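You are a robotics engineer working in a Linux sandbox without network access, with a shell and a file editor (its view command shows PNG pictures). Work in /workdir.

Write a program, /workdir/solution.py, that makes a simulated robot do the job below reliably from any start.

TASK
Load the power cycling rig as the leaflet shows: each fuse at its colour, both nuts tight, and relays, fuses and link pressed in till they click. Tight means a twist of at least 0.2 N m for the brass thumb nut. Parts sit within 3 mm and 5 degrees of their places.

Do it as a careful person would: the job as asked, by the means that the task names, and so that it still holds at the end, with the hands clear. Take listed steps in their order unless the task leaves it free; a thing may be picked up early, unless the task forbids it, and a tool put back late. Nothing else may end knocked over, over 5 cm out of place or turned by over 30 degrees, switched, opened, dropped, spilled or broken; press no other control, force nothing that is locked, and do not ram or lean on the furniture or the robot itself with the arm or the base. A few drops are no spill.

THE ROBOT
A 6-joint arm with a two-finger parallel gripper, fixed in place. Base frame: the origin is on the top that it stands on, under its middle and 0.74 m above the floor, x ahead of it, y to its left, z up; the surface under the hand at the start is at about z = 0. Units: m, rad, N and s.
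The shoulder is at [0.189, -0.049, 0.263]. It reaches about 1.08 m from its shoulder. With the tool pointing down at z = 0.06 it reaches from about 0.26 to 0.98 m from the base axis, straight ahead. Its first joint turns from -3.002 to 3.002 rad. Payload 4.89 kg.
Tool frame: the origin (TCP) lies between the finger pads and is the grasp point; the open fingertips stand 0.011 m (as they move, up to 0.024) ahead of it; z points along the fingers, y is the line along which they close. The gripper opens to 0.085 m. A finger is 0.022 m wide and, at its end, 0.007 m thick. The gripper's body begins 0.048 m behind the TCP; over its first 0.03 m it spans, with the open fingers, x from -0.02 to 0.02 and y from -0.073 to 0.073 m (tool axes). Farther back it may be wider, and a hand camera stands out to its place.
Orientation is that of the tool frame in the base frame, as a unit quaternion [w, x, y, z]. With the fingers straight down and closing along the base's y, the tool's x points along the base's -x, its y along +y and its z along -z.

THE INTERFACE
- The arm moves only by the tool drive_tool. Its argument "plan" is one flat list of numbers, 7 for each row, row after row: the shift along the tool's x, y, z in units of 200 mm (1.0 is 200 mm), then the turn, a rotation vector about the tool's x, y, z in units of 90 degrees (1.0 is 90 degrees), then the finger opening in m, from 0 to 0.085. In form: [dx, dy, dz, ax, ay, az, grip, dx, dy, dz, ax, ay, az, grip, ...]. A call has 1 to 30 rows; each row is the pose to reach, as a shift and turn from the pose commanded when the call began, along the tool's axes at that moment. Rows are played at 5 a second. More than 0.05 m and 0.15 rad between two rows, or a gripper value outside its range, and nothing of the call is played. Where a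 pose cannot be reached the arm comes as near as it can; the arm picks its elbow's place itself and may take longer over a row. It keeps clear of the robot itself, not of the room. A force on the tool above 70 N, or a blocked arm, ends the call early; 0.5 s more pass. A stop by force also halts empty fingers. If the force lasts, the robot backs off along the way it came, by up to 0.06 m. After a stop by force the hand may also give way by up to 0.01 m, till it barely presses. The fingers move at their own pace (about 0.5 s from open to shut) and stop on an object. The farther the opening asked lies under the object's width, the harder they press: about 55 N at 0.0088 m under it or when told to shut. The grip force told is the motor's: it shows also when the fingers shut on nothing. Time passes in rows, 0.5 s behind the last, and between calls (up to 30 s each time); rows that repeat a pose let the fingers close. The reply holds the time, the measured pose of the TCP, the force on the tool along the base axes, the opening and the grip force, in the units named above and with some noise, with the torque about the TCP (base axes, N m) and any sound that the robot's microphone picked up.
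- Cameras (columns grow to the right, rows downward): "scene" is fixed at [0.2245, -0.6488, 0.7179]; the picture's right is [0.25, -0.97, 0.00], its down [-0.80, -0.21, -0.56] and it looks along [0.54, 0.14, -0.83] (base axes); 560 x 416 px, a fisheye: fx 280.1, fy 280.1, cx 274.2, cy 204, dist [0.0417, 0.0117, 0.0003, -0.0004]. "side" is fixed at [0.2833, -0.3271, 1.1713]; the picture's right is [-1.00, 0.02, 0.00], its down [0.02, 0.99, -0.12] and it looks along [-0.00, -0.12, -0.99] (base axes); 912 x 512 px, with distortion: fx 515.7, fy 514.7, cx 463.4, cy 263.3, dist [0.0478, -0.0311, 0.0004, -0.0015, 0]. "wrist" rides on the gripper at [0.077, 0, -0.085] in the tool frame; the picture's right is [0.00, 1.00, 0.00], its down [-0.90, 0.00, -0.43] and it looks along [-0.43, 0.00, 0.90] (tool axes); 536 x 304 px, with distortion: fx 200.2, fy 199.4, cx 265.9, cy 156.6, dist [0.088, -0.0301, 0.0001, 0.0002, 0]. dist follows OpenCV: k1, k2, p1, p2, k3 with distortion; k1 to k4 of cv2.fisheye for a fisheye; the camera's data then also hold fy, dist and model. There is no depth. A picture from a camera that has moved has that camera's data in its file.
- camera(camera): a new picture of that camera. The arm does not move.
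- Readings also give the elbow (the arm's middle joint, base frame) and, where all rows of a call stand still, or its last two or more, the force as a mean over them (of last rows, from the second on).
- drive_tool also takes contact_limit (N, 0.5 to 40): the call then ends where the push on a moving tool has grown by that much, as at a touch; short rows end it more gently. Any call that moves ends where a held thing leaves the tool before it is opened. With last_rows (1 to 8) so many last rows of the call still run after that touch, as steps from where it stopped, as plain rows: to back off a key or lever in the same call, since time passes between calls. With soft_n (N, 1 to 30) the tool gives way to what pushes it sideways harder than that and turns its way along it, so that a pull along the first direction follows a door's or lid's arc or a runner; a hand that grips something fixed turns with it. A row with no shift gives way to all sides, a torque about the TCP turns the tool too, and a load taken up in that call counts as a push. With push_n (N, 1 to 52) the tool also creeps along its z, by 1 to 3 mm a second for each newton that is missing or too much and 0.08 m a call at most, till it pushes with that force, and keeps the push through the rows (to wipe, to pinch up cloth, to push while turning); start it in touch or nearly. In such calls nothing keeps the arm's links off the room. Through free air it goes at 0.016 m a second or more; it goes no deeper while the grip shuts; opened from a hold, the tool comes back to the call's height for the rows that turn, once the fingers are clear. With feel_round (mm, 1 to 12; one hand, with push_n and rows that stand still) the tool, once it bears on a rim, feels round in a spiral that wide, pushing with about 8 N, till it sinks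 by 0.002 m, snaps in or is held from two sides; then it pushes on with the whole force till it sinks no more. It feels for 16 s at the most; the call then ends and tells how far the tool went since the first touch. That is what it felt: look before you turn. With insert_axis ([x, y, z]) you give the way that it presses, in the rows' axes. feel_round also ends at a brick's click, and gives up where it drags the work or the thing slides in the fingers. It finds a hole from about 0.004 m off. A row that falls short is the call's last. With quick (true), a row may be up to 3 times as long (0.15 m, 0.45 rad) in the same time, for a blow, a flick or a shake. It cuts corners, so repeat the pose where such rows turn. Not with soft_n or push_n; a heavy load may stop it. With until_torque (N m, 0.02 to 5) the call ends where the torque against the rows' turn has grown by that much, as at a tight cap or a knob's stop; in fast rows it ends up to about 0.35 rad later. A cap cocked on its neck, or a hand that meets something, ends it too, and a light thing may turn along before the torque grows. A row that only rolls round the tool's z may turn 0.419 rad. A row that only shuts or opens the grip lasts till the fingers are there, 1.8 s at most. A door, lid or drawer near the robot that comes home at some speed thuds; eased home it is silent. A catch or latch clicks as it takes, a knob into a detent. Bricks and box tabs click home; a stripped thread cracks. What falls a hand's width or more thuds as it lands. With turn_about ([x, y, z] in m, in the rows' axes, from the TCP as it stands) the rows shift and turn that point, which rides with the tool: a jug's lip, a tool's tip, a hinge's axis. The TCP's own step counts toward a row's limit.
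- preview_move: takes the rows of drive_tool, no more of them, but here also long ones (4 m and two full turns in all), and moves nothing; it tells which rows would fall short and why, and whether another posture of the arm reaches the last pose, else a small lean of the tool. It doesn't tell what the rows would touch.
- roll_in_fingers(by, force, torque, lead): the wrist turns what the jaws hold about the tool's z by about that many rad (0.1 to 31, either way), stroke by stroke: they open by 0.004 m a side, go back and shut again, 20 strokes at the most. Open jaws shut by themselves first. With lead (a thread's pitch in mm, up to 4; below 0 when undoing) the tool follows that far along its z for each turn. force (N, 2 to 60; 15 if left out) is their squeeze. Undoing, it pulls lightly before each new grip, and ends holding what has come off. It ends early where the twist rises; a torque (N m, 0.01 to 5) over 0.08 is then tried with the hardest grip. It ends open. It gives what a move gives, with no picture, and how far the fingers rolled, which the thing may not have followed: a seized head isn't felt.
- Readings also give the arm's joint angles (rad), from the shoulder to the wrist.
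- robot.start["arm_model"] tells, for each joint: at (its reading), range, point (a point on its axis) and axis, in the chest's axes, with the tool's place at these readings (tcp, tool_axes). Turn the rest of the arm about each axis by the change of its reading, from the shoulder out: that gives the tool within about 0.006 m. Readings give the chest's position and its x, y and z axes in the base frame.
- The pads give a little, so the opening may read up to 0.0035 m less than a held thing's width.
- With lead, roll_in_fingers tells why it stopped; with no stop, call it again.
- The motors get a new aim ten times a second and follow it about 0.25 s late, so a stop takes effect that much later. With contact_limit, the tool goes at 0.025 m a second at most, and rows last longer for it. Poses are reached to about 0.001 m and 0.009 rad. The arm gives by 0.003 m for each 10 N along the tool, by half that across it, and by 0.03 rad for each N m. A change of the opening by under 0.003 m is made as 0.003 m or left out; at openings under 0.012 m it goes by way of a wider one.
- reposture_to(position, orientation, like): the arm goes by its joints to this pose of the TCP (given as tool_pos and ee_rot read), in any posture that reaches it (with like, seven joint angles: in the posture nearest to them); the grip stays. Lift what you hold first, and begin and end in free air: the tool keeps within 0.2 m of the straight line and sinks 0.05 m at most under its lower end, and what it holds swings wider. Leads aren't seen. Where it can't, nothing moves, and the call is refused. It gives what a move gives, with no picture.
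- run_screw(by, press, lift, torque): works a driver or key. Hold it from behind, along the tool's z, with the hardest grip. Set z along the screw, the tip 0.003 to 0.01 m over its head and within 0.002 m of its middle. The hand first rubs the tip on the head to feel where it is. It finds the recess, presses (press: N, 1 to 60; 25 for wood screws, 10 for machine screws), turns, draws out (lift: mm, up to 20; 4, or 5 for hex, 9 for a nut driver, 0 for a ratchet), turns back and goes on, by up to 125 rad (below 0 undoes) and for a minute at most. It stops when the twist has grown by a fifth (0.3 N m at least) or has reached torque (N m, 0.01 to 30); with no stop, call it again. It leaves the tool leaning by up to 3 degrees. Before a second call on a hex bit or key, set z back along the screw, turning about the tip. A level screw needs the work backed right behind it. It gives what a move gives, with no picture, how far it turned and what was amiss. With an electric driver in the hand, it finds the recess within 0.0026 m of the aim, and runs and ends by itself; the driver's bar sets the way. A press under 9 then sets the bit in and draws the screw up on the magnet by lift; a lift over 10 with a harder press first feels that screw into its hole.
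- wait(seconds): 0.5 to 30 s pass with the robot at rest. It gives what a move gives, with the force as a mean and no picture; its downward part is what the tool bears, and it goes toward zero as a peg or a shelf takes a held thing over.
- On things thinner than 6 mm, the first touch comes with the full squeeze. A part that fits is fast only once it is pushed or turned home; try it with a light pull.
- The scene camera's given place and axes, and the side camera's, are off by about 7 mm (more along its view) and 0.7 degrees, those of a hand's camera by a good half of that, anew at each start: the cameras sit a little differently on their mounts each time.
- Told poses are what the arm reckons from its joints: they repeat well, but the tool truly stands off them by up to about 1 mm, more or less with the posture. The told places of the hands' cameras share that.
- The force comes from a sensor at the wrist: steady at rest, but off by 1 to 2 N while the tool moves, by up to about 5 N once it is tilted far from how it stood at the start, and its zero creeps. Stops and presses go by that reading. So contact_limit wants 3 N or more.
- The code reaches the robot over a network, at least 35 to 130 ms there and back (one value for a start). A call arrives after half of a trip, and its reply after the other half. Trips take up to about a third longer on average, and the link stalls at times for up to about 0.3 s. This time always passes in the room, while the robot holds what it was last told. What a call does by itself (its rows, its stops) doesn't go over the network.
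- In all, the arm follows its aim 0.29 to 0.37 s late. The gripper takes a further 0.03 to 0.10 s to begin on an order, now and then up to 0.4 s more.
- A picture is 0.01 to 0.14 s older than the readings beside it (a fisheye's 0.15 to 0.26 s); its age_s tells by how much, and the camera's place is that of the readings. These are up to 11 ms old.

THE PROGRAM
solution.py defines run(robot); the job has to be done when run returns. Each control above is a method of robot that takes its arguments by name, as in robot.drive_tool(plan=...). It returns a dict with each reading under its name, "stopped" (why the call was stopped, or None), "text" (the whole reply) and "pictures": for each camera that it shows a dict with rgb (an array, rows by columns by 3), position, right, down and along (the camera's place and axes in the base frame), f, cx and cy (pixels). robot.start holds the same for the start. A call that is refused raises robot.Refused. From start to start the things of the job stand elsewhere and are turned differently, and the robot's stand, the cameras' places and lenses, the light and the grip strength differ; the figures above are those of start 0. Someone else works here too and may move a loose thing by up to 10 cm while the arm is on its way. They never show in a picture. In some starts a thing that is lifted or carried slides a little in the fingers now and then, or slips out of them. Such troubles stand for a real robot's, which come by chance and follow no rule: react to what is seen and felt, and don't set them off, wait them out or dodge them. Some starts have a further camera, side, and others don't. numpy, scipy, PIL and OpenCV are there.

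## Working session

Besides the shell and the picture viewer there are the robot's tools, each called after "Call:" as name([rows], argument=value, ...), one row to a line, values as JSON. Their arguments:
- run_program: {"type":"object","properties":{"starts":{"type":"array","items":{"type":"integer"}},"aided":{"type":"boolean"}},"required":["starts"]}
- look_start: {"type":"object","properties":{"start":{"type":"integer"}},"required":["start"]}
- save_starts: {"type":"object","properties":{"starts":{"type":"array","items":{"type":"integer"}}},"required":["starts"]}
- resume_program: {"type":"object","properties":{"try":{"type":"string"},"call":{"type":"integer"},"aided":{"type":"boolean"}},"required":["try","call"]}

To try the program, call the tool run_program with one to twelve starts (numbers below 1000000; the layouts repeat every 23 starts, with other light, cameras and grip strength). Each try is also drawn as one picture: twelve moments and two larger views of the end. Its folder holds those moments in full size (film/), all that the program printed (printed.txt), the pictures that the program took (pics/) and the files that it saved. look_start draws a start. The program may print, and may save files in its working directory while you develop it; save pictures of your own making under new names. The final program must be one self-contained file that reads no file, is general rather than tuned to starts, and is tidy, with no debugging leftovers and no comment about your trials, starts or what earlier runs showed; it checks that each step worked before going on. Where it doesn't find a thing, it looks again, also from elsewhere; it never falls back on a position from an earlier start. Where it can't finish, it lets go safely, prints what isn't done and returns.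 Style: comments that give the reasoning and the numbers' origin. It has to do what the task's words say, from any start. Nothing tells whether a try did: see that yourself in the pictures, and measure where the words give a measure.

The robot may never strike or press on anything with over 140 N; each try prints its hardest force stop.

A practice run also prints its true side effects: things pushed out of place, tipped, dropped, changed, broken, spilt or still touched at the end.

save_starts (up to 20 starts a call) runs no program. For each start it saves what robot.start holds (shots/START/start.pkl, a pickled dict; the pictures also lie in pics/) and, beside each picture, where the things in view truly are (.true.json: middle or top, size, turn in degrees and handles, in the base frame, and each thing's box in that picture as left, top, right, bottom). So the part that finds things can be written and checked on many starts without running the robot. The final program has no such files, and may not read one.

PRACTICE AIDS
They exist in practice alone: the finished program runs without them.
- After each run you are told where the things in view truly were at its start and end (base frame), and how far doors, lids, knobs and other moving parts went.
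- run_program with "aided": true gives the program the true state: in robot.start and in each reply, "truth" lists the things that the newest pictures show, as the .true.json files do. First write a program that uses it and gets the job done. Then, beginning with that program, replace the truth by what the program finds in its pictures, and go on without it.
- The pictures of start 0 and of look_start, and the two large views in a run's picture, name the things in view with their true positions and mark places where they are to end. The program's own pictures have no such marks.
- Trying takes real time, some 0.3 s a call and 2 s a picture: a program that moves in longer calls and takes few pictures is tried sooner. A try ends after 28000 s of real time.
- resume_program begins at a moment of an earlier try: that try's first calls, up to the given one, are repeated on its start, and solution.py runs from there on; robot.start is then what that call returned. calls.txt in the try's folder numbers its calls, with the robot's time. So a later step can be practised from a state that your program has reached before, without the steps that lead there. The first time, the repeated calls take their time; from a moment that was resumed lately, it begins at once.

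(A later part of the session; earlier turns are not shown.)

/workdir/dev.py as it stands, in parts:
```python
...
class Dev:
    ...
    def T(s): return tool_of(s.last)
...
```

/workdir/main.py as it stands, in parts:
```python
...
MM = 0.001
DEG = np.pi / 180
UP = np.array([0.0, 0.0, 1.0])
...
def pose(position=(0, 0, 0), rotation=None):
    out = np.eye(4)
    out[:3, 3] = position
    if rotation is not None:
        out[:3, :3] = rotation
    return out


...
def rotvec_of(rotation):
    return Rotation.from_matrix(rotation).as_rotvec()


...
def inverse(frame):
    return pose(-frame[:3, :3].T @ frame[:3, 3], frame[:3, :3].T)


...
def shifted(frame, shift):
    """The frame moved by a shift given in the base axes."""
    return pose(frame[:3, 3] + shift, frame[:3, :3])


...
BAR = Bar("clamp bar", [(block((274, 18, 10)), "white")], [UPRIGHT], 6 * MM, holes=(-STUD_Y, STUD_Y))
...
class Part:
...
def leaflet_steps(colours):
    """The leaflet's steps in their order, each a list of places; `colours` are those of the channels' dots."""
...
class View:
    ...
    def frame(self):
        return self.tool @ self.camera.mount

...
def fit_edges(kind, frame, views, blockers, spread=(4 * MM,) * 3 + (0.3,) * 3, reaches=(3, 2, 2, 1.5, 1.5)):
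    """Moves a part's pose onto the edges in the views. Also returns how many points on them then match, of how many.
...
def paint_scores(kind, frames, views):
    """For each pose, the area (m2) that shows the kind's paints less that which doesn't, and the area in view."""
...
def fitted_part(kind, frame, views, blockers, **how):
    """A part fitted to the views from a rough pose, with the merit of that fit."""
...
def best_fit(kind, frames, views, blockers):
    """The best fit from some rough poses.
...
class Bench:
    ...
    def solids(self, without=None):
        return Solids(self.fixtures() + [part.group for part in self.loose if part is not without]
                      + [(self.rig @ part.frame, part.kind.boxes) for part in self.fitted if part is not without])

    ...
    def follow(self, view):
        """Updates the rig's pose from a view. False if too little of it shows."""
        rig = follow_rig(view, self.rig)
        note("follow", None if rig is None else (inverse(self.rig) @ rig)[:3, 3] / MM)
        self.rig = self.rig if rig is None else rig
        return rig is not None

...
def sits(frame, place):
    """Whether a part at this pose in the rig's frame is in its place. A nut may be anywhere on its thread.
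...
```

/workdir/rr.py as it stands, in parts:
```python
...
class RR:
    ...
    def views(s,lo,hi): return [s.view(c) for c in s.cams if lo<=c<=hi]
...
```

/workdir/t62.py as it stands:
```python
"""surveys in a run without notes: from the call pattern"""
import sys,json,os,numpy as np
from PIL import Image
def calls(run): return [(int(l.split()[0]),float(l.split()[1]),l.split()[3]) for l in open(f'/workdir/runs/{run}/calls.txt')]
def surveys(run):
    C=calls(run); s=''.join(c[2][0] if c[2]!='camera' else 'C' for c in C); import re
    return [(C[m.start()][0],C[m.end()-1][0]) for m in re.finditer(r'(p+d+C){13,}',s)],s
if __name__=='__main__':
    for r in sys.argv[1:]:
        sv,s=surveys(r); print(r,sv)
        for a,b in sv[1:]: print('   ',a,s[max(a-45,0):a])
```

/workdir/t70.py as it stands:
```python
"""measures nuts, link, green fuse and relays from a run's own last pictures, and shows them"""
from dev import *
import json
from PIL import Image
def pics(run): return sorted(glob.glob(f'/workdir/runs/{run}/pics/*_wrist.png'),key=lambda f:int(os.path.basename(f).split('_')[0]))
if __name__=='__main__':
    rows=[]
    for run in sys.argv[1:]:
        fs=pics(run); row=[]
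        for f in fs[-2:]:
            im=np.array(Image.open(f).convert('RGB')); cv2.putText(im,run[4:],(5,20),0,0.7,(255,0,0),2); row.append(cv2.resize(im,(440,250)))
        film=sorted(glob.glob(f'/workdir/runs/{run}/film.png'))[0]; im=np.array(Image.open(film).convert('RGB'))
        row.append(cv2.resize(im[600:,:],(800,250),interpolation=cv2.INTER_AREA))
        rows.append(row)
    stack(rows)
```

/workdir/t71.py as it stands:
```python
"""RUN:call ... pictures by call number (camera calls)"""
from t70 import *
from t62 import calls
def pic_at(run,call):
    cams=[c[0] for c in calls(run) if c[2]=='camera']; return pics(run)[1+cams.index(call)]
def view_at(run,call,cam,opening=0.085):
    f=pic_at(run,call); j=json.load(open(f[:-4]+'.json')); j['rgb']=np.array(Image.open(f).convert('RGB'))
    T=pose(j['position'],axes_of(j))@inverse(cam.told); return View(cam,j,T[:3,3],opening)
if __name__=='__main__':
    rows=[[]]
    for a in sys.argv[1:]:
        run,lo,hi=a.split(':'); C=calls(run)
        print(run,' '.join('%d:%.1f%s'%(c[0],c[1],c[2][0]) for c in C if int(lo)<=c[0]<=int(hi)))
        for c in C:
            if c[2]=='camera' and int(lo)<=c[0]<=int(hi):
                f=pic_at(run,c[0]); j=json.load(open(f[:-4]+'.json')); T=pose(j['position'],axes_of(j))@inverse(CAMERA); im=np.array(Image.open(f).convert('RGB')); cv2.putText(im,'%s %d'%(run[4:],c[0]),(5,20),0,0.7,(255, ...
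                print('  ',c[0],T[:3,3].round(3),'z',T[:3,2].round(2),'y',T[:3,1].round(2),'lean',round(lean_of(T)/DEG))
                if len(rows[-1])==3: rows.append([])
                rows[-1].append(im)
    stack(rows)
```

View /workdir/v/a1.png

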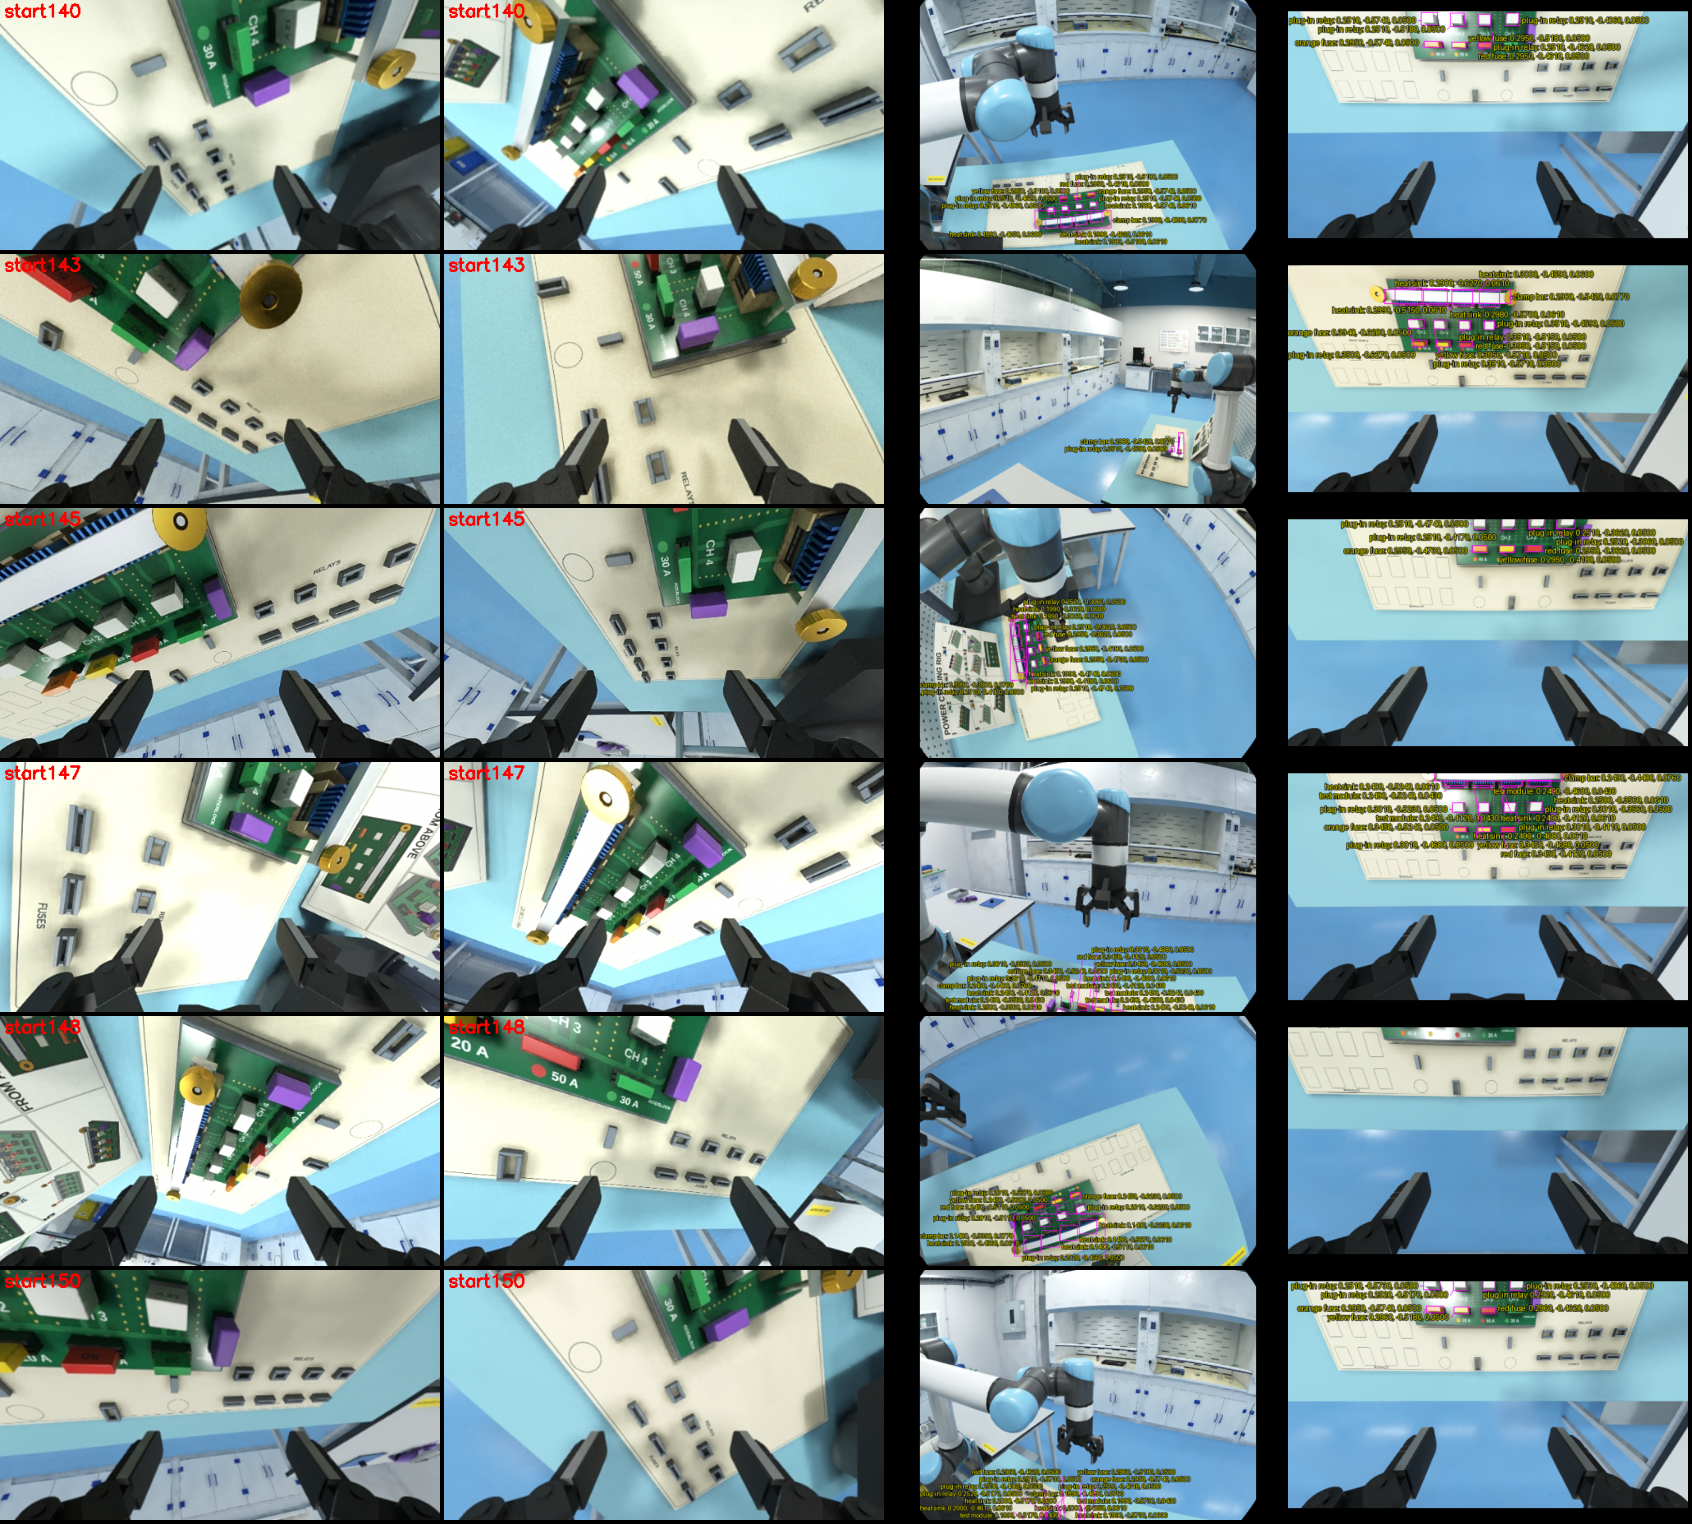

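View /workdir/v/a2.png

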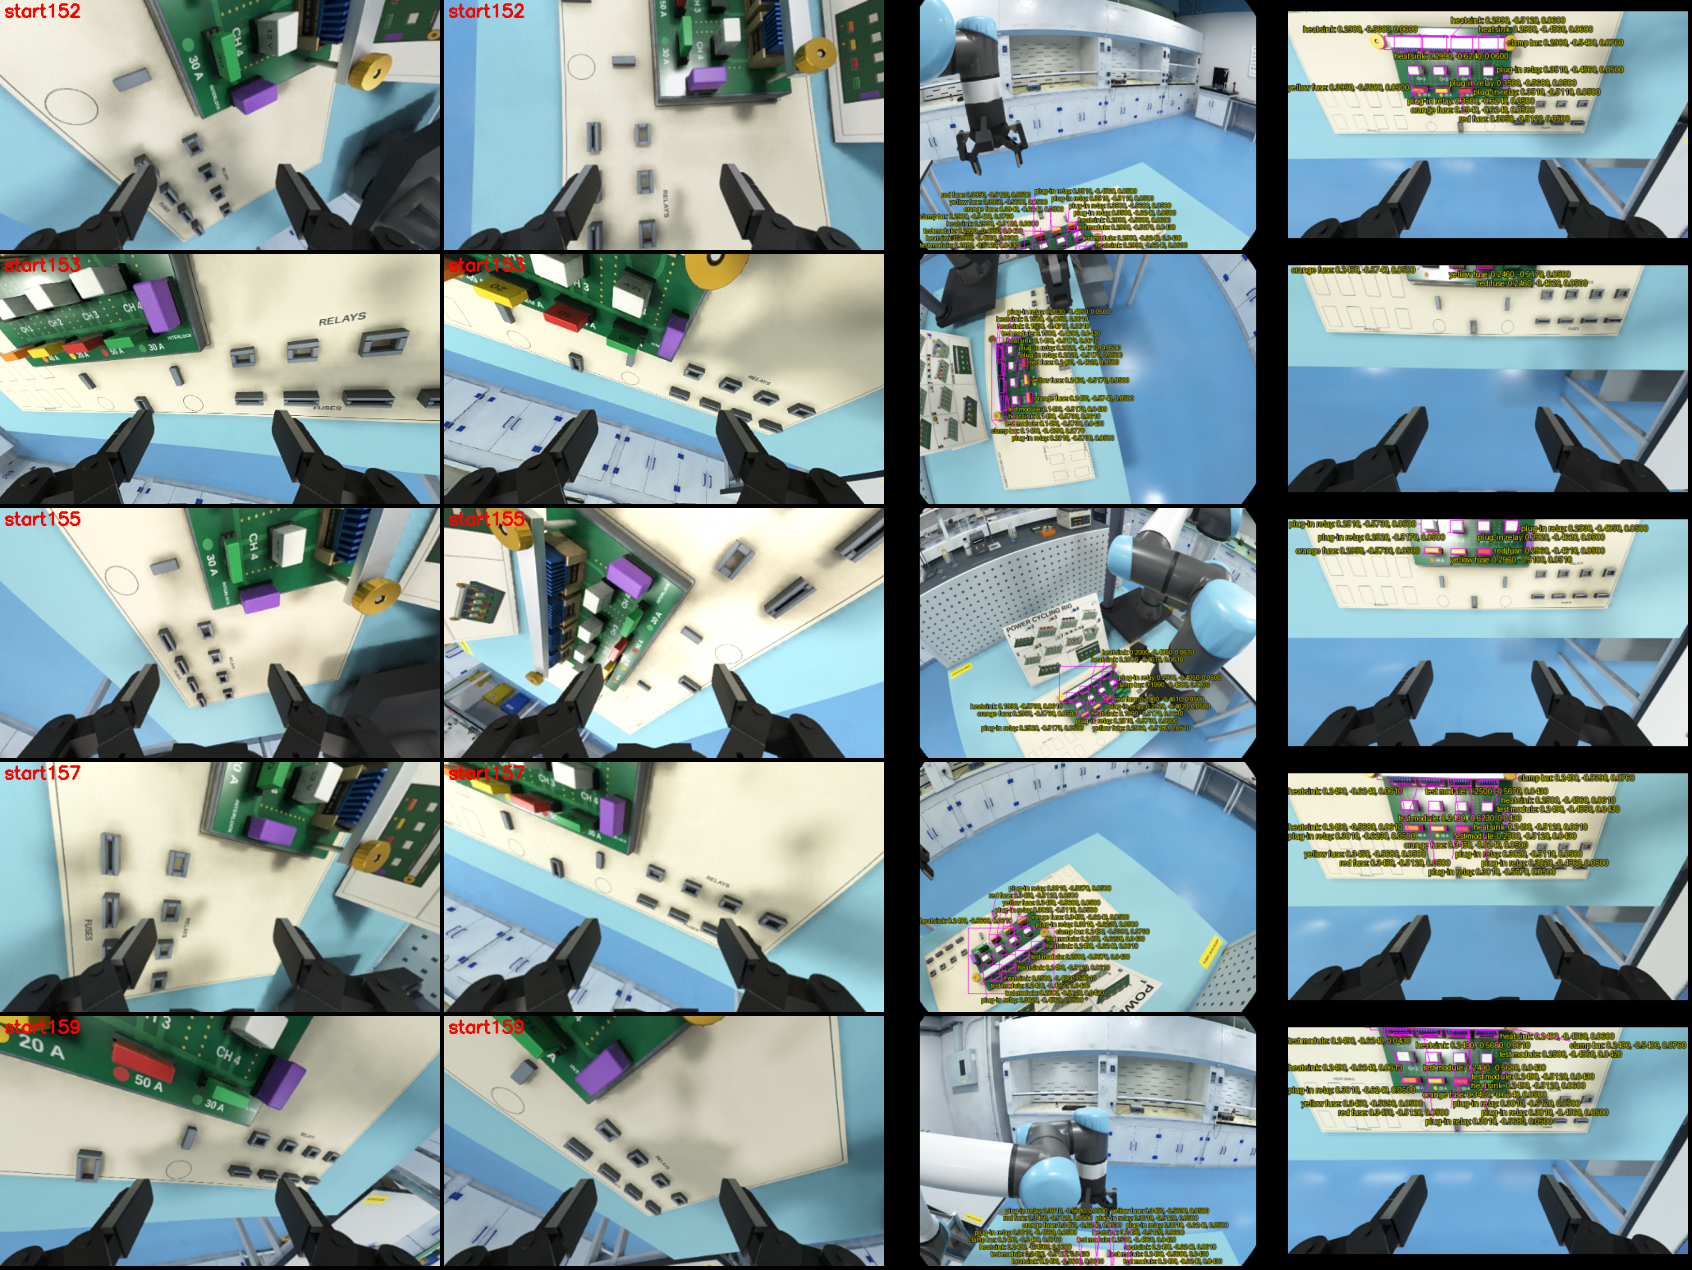

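```bash
cd /workdir && export OMP_NUM_THREADS=1 OPENBLAS_NUM_THREADS=1; python3 t62.py 033_start143; cat src/60_arm.py
```

```text
033_start143 [(2, 59), (581, 645)]
    581 ddCpdCpdCpdCpdCpdpCdddddpdCddddddddddddpddddp
# ---------------------------------------------------------------- moving

class Trouble(Exception):
    """A step didn't go as planned; the caller looks again and tries anew."""


def back_clearance(tools, solids, cap):
    """Least gap between the solids and the back of the hand or the wrist's housings."""
    wrist = solids.distance(joints(tools)[1]).min(-1) - WRIST_RADIUS
    return np.minimum(solids.clearance(tools, BACK_OF_HAND, cap), wrist)


def hand_clearance(tools, opening, solids, cap, held=()):
    """Least gap between the solids and the hand, the wrist and the boxes it holds ((frame, boxes) in the tool).

    Fingers that move on the way are given by both their openings."""
    fingers = np.concatenate([hand_boxes(width) for width in np.unique(opening)])
    gaps = np.minimum(solids.clearance(tools, fingers, cap), back_clearance(tools, solids, cap))
    return np.minimum(gaps, solids.clearance(tools @ held[0], held[1], cap)) if held else gaps


def raised(tool, rise):
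    """A pose higher up. A nearly stretched arm can rise only by coming nearer."""
    stretched = joints(tool)[0][2] < 0.45
    return shifted(tool, rise * (UP - 0.5 * stretched * unit(tool[:3, 3] * [1, 1, 0])))


def routes(start, goal, opening, solids, held=()):
    """Lists of corner poses, lowest first, that lead clear of the solids and within the joints' ranges."""
    covered = Solids(solids.groups + [(pose(), BLANKET)])

    def sound(a, b, arc, things, margin):
        rows = rows_between(a, b, 0.02, 0.1, arc)
        turns = np.abs(np.diff(joints(np.concatenate([[a], rows]))[0], axis=0))
        return (joint_room(rows).min() > min(0, joint_room(a)) and turns.max() < 0.5
                and hand_clearance(rows, opening, things, 0.02, held).min() >= margin)

    def ways_up(tool):
        """The pose and those above it that it can reach, with a finger's breadth of room all round."""
        room = hand_clearance(tool[None], opening, solids, 0.02, held)[0]
        for rise in (0, 0.015, 0.035, 0.06, 0.10, 0.15, 0.22):
            top = raised(tool, rise)
            if rise and not sound(tool, top, False, solids, min(room - 1 * MM, 1 * MM)):
                return
            if hand_clearance(top[None], opening, covered, 0.02, held)[0] >= 0.012:
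                yield rise, top

    pairs = sorted(itertools.product(list(ways_up(start)), list(ways_up(goal))), key=lambda p: p[0][0] + p[1][0])
    for arc in (False, True):
        for (_, first), (_, second) in pairs:
            if sound(first, second, arc, covered, 0.012):
                yield [(first, False), (second, arc), (goal, False)]


class Arm:
    """Drives the robot by poses in the base frame and keeps its latest readings."""

    def __init__(self, robot):
        self.robot, self.grip, self.heard = robot, FULL_OPENING, ""
        self.read(robot.start)
        self.camera = Camera(robot.start["pictures"]["wrist"], self.tool)

    def read(self, reply):
        w, x, y, z = reply["ee_rot"]
        self.tool = self.aim = pose(reply["tool_pos"], Rotation.from_quat([x, y, z, w]).as_matrix())
        self.opening, self.stopped = reply["opening"], reply.get("stopped") or ""
        self.force = np.array(reply.get("mean force", reply["ft_force"]))
        self.reply = reply
        self.heard += str(reply.get("heard", ""))

    def plan(self, rows, start):
        plan, last = [], np.zeros(3)
        for step in inverse(start) @ np.array(rows):
            # Past half a turn the rotation vector has to grow on, not jump to the other way round.
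            rotvec = rotvec_of(step[:3, :3])
            last = min(rotvec, rotvec - 2 * np.pi * unit(rotvec), key=lambda way: np.linalg.norm(way - last))
            plan += [*step[:3, 3] / 0.2, *last / (90 * DEG), self.grip]
        return [float(value) for value in plan]

    def play(self, rows, **how):
        """Drives through the rows. The robot counts them from its commanded pose, of which `aim` is the estimate."""
        start, rows = self.aim, list(rows)
        while rows:
            # A call holds 30 rows, and its rotation vectors must stay under half a turn.
            count = next((k for k, row in enumerate(rows[:30])
                          if np.linalg.norm(rotvec_of(start[:3, :3].T @ row[:3, :3])) > 2.9), 30)
            self.read(self.robot.drive_tool(plan=self.plan(rows[:count], start), **how))
            if self.empty:
                raise Trouble("there is no part in the fingers")
            if "out of reach" in self.reply["text"]:
                raise Trouble("a pose was out of reach")
            if "passed its limit" in self.stopped or "blocked" in self.stopped:
                raise Trouble("the hand met something")
            if self.stopped:
                return
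            start, rows = rows[:count][-1], rows[count:]
        # The arm stops up to half a millimetre beside its command, to either side. A larger miss is the estimate's.
        miss = inverse(self.tool) @ start
        if np.linalg.norm(miss[:3, 3]) < 1.5 * MM:
            self.aim = nudged(self.tool, np.r_[miss[:3, 3], rotvec_of(miss[:3, :3])] / 2)

    @property
    def empty(self):
        """Whether the fingers, told to shut, have nothing between them; the thinnest part is 9 mm."""
        return self.grip == 0 and (self.opening < 0.004 or "left the tool" in self.stopped)

    def reaches(self, rows):
        """Whether the robot's own preview passes the rows; it knows where the arm would meet itself."""
        picked = [rows[k] for k in np.unique(np.linspace(0, len(rows) - 1, 30).round().astype(int))]
        try:
            return "every row is in reach" in self.robot.preview_move(plan=self.plan(picked, self.tool))["text"]
        except self.robot.Refused:
            return False

    def way(self, start, goal, opening, solids, held=(), then=()):
        """Quick rows through free air to a pose, or None; `then` are poses that must be in reach after it."""
        step, turn_step = (0.05, 0.25) if held else (0.10, 0.33)
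        for corners in itertools.islice(routes(start, goal, opening, solids, held), 0, 12, 4):
            rows = [start]
            for corner, arc in corners:
                # Quick rows cut corners, so each corner is given twice.
                if not np.allclose(corner, rows[-1]):
                    rows += [*rows_between(rows[-1], corner, step, turn_step, arc), corner]
            if self.reaches(rows[1:] + [goal, *then]):
                return rows[1:] + [goal]
        return None

    def travel(self, goal, solids, held=(), then=()):
        """Goes to a pose through free air. False if there's no way."""
        rows = self.way(self.tool, goal, (self.opening, self.opening if held else self.grip), solids, held, then)
        if rows:
            self.play(rows, quick=True)
        return bool(rows)

    def slide(self, goal, step=0.02, **how):
        """A short straight move."""
        self.play([*rows_between(self.aim, goal, step)] + [goal] * (0 if how else 1), **how)

    def bear_down(self, lowest, most):
        """From rest in free air, lowers the hand towards a pose and presses, up to `most` N; after a click, 20.

        The arm gives under load, and not straight along it; the side force of that would wedge the part. So the push
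        grows in stages, and the give is learnt and commanded against. Returns the height reached, and ends unloaded."""
        rest, self.heard = self.force, ""
        self.slide(lowest, contact_limit=5)
        give = np.eye(6, 3) * 0.3 * MM  # shift and turn for each newton, to begin with as told
        command, spot, force, borne = self.aim, lowest[:3, 3], np.zeros(3), 0
        for _ in range(20):
            # A hand that is led farther aside than a lead-in is wide has tipped the part, and would drag the rig.
            led_aside = np.linalg.norm((spot - lowest[:3, 3])[:2]) > 3.5 * MM
            if borne == 2 or led_aside or self.tool[2, 3] < lowest[2, 3] + MM:
                break
            more = min(most - force[2], 8)
            step = give[:, 2] * max(force[2] + more, 8)
            self.aim, command = command, pose(np.r_[spot[:2] - step[:2], command[2, 3] - give[2, 2] * more],
                                              turn(-step[3:]) @ lowest[:3, :3])
            self.play([command] * 3)
            force = self.force - rest
            given = np.r_[(self.tool - command)[:3, 3], rotvec_of(self.tool[:3, :3] @ command[:3, :3].T)]
            # Under some 5 N the readings tell little, nor do they where a socket pulls the plug in.
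            trust = (force[2] > 0) * force / (force @ force + 5 ** 2)
            give += np.outer(given - give @ force, trust)
            give[2, 2] = np.clip(give[2, 2], 0.12 * MM, 0.45 * MM)
            spot = spot + (self.tool[:3, 3] - spot) * (force @ trust)
            most = min(most, 20) if self.clicked else most  # the click may come some way above the seat
            borne = (borne + 1) * (force[2] > most - 3)
            note("stage", (self.tool - lowest)[:3, 3] / MM - [0, 0, 8], force, self.heard, give[:, 2] / MM * 10)
        height, self.aim = self.tool[2, 3], command
        self.play([self.tool] * 2)
        return height

    @property
    def clicked(self):
        return "snap" in self.heard

    def roll(self, angle):
        """Turns a nut in the fingers, following its thread. Returns how far, and whether it ended tight."""
        self.read(self.robot.roll_in_fingers(by=max(angle, 0.5), force=15, torque=NUT_TWIST, lead=NUT_PITCH / MM))
        self.grip = self.opening
        return self.reply.get("fingers rolled", 0), "rose to the torque" in self.stopped

        self.grip = opening
        self.play([self.aim] * 2)

    def look(self):
        picture = self.robot.camera(camera="wrist")["pictures"]["wrist"]
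        return View(self.camera, picture, self.tool[:3, 3], self.opening)
```

```bash
cd /workdir && export OMP_NUM_THREADS=1 OPENBLAS_NUM_THREADS=1; python3 t71.py 033_start143:535:660
```

```text
033_start143 535:1029.5c 536:1029.7p 537:1032.1d 538:1033.7d 539:1033.8c 540:1034.0p 541:1035.5d 542:1035.6c 543:1039.3p 544:1041.5d 545:1041.6c 546:1041.8p 547:1043.8d 548:1043.9c 549:1044.1p 550:1046.6d 551:1046.7c 552:1049.6p 553:1053.1d 554:1053.2p 555:1053.3c 556:1054.8d 557:1056.4d 558:1057.8d 559:1059.1d 560:1060.7d 561:1060.9p 562:1064.0d 563:1064.1c 564:1065.4d 565:1066.9d 566:1068.2d 567:1069.6d 568:1071.0d 569:1072.3d 570:1073.7d 571:1075.1d 572:1076.4d 573:1077.8d 574:1079.0d 575:1080.7d 576:1081.3p 577:1084.3d 578:1086.6d 579:1087.9d 580:1089.5d 581:1089.7p 582:1092.5d 583:1094.6d 584:1094.7c 585:1094.9p 586:1097.1d 587:1097.2c 588:1097.4p 589:1100.5d 590:1100.7c 591:1100.8p 592:1103.4d 593:1103.5c 594:1104.1p 595:1106.7d 596:1106.8c 597:1107.0p 598:1108.5d 599:1108.6c 600:1108.8p 601:1110.4d 602:1110.5c 603:1110.7p 604:1112.2d 605:1112.3c 606:1112.5p 607:1114.1d 608:1114.2c 609:1114.4p 610:1116.0d 611:1116.1c 612:1116.2p 613:1117.6d 614:1117.7c 615:1117.9p 616:1120.4d 617:1121.8d 618:1121.9c 619:1122.1p 620:1123.5d 621:1123.5c 622:1123.7p 623:1125.3d 624:1125.4c 625:1125.7p 626:1127.3d 627:1127.4c 628:1127.5p 629:1129.1d 630:1129.2c 631:1129.4p 632:1130.9d 633:1131.0c 634:1131.2p 635:1132.8d 636:1132.9c 637:1157.6p 638:1160.5d 639:1160.7c 640:1160.9p 641:1164.1d 642:1164.2c 643:1164.4p 644:1166.4d 645:1166.5c 646:1169.7p 647:1172.7d 648:1175.2d 649:1175.4p 650:1175.5c 651:1177.0d 652:1178.6d 653:1180.0d 654:1181.4d 655:1183.0d 656:1183.2p 657:1186.2d 658:1186.3c 659:1187.6d 660:1189.1d
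   535 [ 0.312 -0.545  0.18 ] z [-0.15 -0.13 -0.98] y [ 0.11 -0.99  0.11] lean 12
   539 [ 0.324 -0.486  0.168] z [ 0.03 -0.25 -0.97] y [-0.21  0.95 -0.25] lean 15
   542 [ 0.289 -0.637  0.257] z [ 0.36  0.12 -0.93] y [-0.29  0.96  0.01] lean 22
   545 [ 0.464 -0.225  0.105] z [ 0.09  0.55 -0.83] y [-0.71  0.62  0.34] lean 34
   548 [ 0.486 -0.205  0.109] z [ 0.43 -0.23 -0.87] y [ 0.06  0.97 -0.23] lean 29
   551 [ 0.538 -0.209  0.085] z [-0.38  0.08 -0.92] y [-0.82  0.43  0.38] lean 23
   555 [ 0.444 -0.247  0.09 ] z [-0.   -0.09 -1.  ] y [ 1.   -0.01 -0.  ] lean 5
   563 [ 0.349 -0.623  0.098] z [-0.   -0.09 -1.  ] y [ 1.   -0.01 -0.  ] lean 5
   584 [ 0.357 -0.486  0.116] z [ 0.18 -0.2  -0.96] y [-0.86  0.45 -0.25] lean 16
   587 [ 0.372 -0.551  0.13 ] z [ 0.18 -0.1  -0.98] y [ 0.49  0.87 -0.  ] lean 12
   590 [ 0.295 -0.595  0.094] z [ 0.43  0.23 -0.87] y [ 0.79 -0.56  0.24] lean 29
   593 [ 0.324 -0.524  0.127] z [-0.08  0.04 -1.  ] y [-0.49 -0.87  0.  ] lean 5
   596 [ 0.325 -0.136  0.14 ] z [ 0.    0.26 -0.96] y [1. 0. 0.] lean 15
   599 [ 0.323 -0.275  0.139] z [-0.01  0.26 -0.97] y [ 1.  0. -0.] lean 15
   602 [ 0.324 -0.413  0.138] z [-0.    0.26 -0.97] y [ 1.  0. -0.] lean 15
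   605 [ 0.323 -0.552  0.139] z [ 0.    0.26 -0.97] y [ 1.   -0.01  0.  ] lean 15
   608 [ 0.324 -0.69   0.139] z [ 0.    0.26 -0.97] y [1. 0. 0.] lean 15
   611 [ 0.312 -0.802  0.139] z [ 0.    0.26 -0.97] y [1. 0. 0.] lean 15
   614 [ 0.266 -0.797  0.139] z [ 0.    0.26 -0.97] y [1. 0. 0.] lean 15
   618 [ 0.471 -0.867  0.138] z [-0.01 -0.26 -0.97] y [-1.    0.    0.01] lean 15
   621 [ 0.514 -0.806  0.138] z [ 0.   -0.26 -0.97] y [-1.  0. -0.] lean 15
   624 [ 0.513 -0.668  0.139] z [ 0.   -0.26 -0.97] y [-1.  0. -0.] lean 15
   627 [ 0.513 -0.529  0.138] z [ 0.   -0.26 -0.97] y [-1.  0. -0.] lean 15
   630 [ 0.513 -0.391  0.138] z [ 0.   -0.26 -0.97] y [-1.   -0.01  0.  ] lean 15
   633 [ 0.513 -0.252  0.138] z [ 0.   -0.26 -0.97] y [-1.  0. -0.] lean 15
   636 [ 0.513 -0.113  0.138] z [ 0.   -0.26 -0.97] y [-1.  0. -0.] lean 15
   639 [ 0.363 -0.761  0.099] z [ 0.07 -0.31 -0.95] y [ 0.9   0.43 -0.08] lean 19
   642 [ 0.425 -0.724  0.082] z [-0.37  0.02 -0.93] y [-0.85  0.4   0.34] lean 22
   645 [ 0.294 -0.734  0.168] z [ 0.06  0.36 -0.93] y [-0.95  0.3   0.05] lean 21
   650 [ 0.355 -0.736  0.086] z [-0.1 -0.  -1. ] y [ 0.02 -1.    0.  ] lean 5
   658 [ 0.349 -0.627  0.097] z [ 0.   -0.09 -1.  ] y [ 1.   -0.01  0.  ] lean 5
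```

View /workdir/v/a.png

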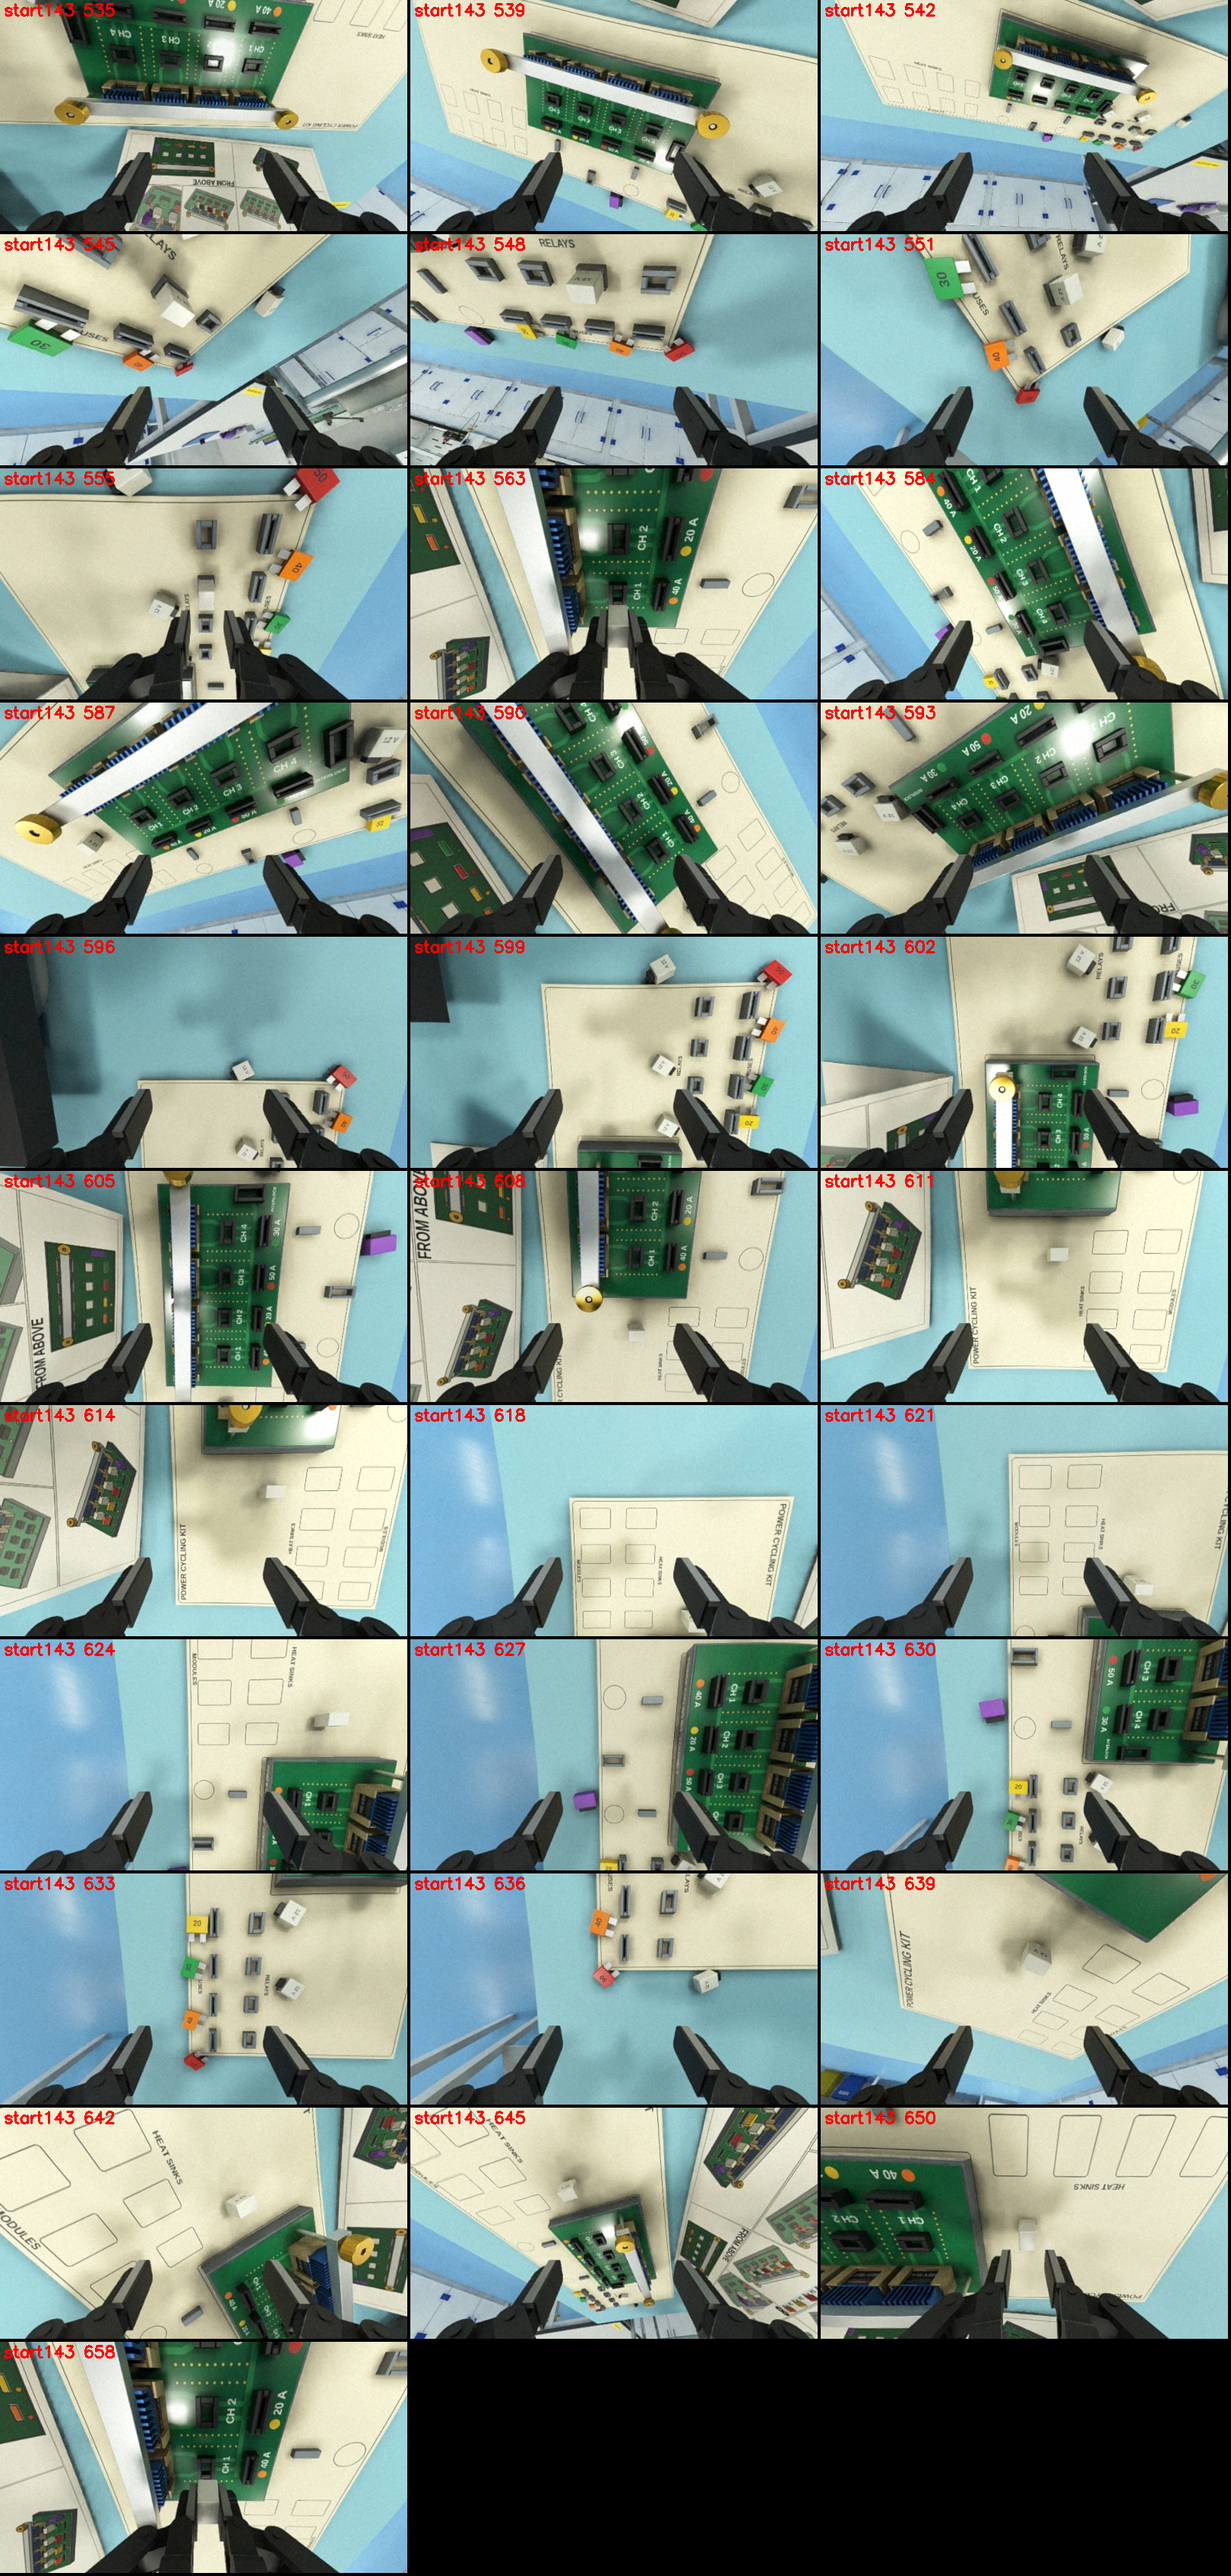

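```bash
cd /workdir && export OMP_NUM_THREADS=1 OPENBLAS_NUM_THREADS=1; cat > t76.py <<'E'
from rr import *
R=RR('033_start139'); b=R.b
steps=leaflet_steps(b.colours); b.fitted=[Part(p.kind,p.frame) for s in steps[:2] for p in s]; pl=steps[2][0]
def detail(kind,f,views,S):
    f,m,n=fit_edges(kind,f,views,S,reaches=(1.5,)); sc,ar=paint_scores(kind,f[None],views)[:,0]
    return 'edges %.2f n %d paint %.2f %.0f'%(m/n,n,sc/ar,sc*1e6)
for lo,hi in((912,918),(921,927)):
    W=R.views(lo,hi); print([b.follow(v) for v in W[:1]]); f=b.rig@pl.frame
    G=[shifted(f,UP*r*MM) for r in (0,3,6)]+[f@pose(rotation=UPSIDE_DOWN)]
    barely = (0.3 * MM,) * 3 + (0.2*DEG,) * 3
    for p in [fitted_part(BAR,g,W,b.solids()) for g in G]+[best_fit(BAR,G,W,b.solids())]+[fitted_part(BAR,g,W,b.solids(),spread=barely,reaches=(1.5,1.5)) for g in G[:3]]:
        print(lo,'%.2f'%p.merit,((p.frame-f)[:3,3]/MM).round(1),(rotvec_of(f[:3,:3].T@p.frame[:3,:3])/DEG).round(1),detail(BAR,p.frame,W,b.solids()),sits(inverse(b.rig)@p.frame,pl))
E
python3 t76.py; cat dev.py | head -40; cat wrapper.py
```

```text
[True]
912 0.60 [ 0.   0.5 -0.9] [-0.1  0.1  0.1] edges 0.47 n 1088 paint 0.29 1669 True
912 0.61 [-0.1 -0.1  3.9] [-6.8  0.1  0. ] edges 0.46 n 1163 paint 0.32 1783 False
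912 0.48 [-0.3  0.4  5.3] [-7.6  0.5 -0. ] edges 0.35 n 1128 paint 0.33 1807 False
912 0.60 [ 0.   0.5 -0.9] [179.9   0.2  -0.1] edges 0.47 n 1088 paint 0.28 1565 True
912 0.62 [-0.   0.1  5.4] [-18.3   0.2   0.2] edges 0.45 n 1112 paint 0.36 1933 False
912 0.53 [ 0.1  0.1 -0.5] [-0. -0.  0.] edges 0.44 n 1288 paint 0.29 1658 True
912 0.50 [-0.2  0.   3.3] [-0.   0.1 -0. ] edges 0.35 n 1264 paint 0.32 1826 False
912 0.34 [-0.1  0.   6. ] [ 0.  0. -0.] edges 0.18 n 1233 paint 0.33 1886 False
[True]
921 0.60 [ 0.2  0.7 -1.2] [0.9 0.2 0.2] edges 0.45 n 1099 paint 0.31 1836 True
921 0.56 [0.1 0.6 3.5] [-7.5  0.8 -0.1] edges 0.40 n 1190 paint 0.33 1916 False
921 0.66 [-0.5  0.5  5.5] [-8.3 -0.1  0.2] edges 0.51 n 1111 paint 0.33 1918 False
921 0.60 [ 0.2  0.7 -1.2] [-179.1   -0.2    0.3] edges 0.45 n 1099 paint 0.31 1835 True
921 0.70 [-0.5  2.2  5.5] [-9.6 -0.2  0.2] edges 0.52 n 985 paint 0.35 2037 False
921 0.47 [ 0.1  0.2 -0.5] [0.  0.1 0.1] edges 0.36 n 1338 paint 0.30 1816 True
921 0.46 [-0.   0.1  3.1] [-0.1  0.1 -0.1] edges 0.30 n 1266 paint 0.33 1927 False
921 0.48 [-0.2  0.   6. ] [-0.  -0.2  0. ] edges 0.32 n 1184 paint 0.34 2012 False
import sys,pickle,time
sys.path.insert(0,'/workdir')
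from main import *
from rect import truth
np.set_printoptions(precision=4,suppress=True,linewidth=200)
def layout_of(robot):
    return int(np.argmin([np.linalg.norm(np.array(pickle.load(open(f'/workdir/shots/{s}/start.pkl','rb'))['tool_pos'])-robot.start['tool_pos']) for s in range(23)]))
def rig_of(s):
    b=[t for t in truth(s) if t['name']=='clamp bar'][0]['centre']; return pose([b[0]-0.12,b[1],0])
def tool_of(r):
    w,x,y,z=r['ee_rot']; return pose(r['tool_pos'],Rotation.from_quat([x,y,z,w]).as_matrix())
class Dev:
    def __init__(s,robot): s.r=robot; s.last=robot.start; s.g=0.085; s.shots=[]
    @property
    def T(s): return tool_of(s.last)
    def play(s,rows,g=None,**kw):
        s.g=s.g if g is None else g
        for k in range(0,len(rows),30):
            base=s.T if k==0 else rows[k-1]; plan=[]
            for T in rows[k:k+30]:
                D=inverse(base)@T; plan+=[*(D[:3,3]/0.2),*(rotvec_of(D[:3,:3])/(np.pi/2)),s.g]
            s.last=s.r.drive_tool(plan=[float(x) for x in plan],**kw)
            if s.last['stopped'] or 'out of reach' in s.last['text']:
                print('STOP',s.last['stopped'],[l for l in s.last['text'].split('\n') if 'reach' in l]); break
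        return s.last
    def go(s,T,g=None,hold=0,step=0.045,tstep=0.14,**kw):
        rows=list(straight_rows(s.T,T,step,tstep))
        if len(rows)>21: 
            s.play(rows[:20],g,**kw); rows=list(straight_rows(s.T,T,step,tstep))
        return s.play(rows+[T]*hold,g,**kw)
    def shot(s,tag=None,cam='wrist'):
        r=s.r.camera(camera=cam); r['read']={k:v for k,v in s.last.items() if k!='pictures'}; r['tag']=tag; s.shots.append(r); return r
    def save(s): pickle.dump(s.shots,open('shots.pkl','wb'))
    def say(s,t=''):
        r=s.last; print(t,r['time'],r['tool_pos'],'F',r['ft_force'],'M',r['wrist_torque'],'w',r['opening'],r['grip_force'],r['stopped'],{k:v for k,v in r.items() if k not in ('stopped','text','time','tool_pos','ee_rot','ft_force','mean force','wrist_torque','opening','grip_force','joint angles','elbow',"joints allow a turn about the tool's z of",'chest position','chest axes','pictures','truth')})
straight_rows=rows_between
CAM=pose([0.077,0,-0.0841],turn([0,-25.463*DEG,0])@yawed(90*DEG))
def within_reach(T):
    for k in range(60):
        if joint_room(T)>0.08: return T
import sys
sys.path.insert(0, '/workdir')
from devrun import run
```

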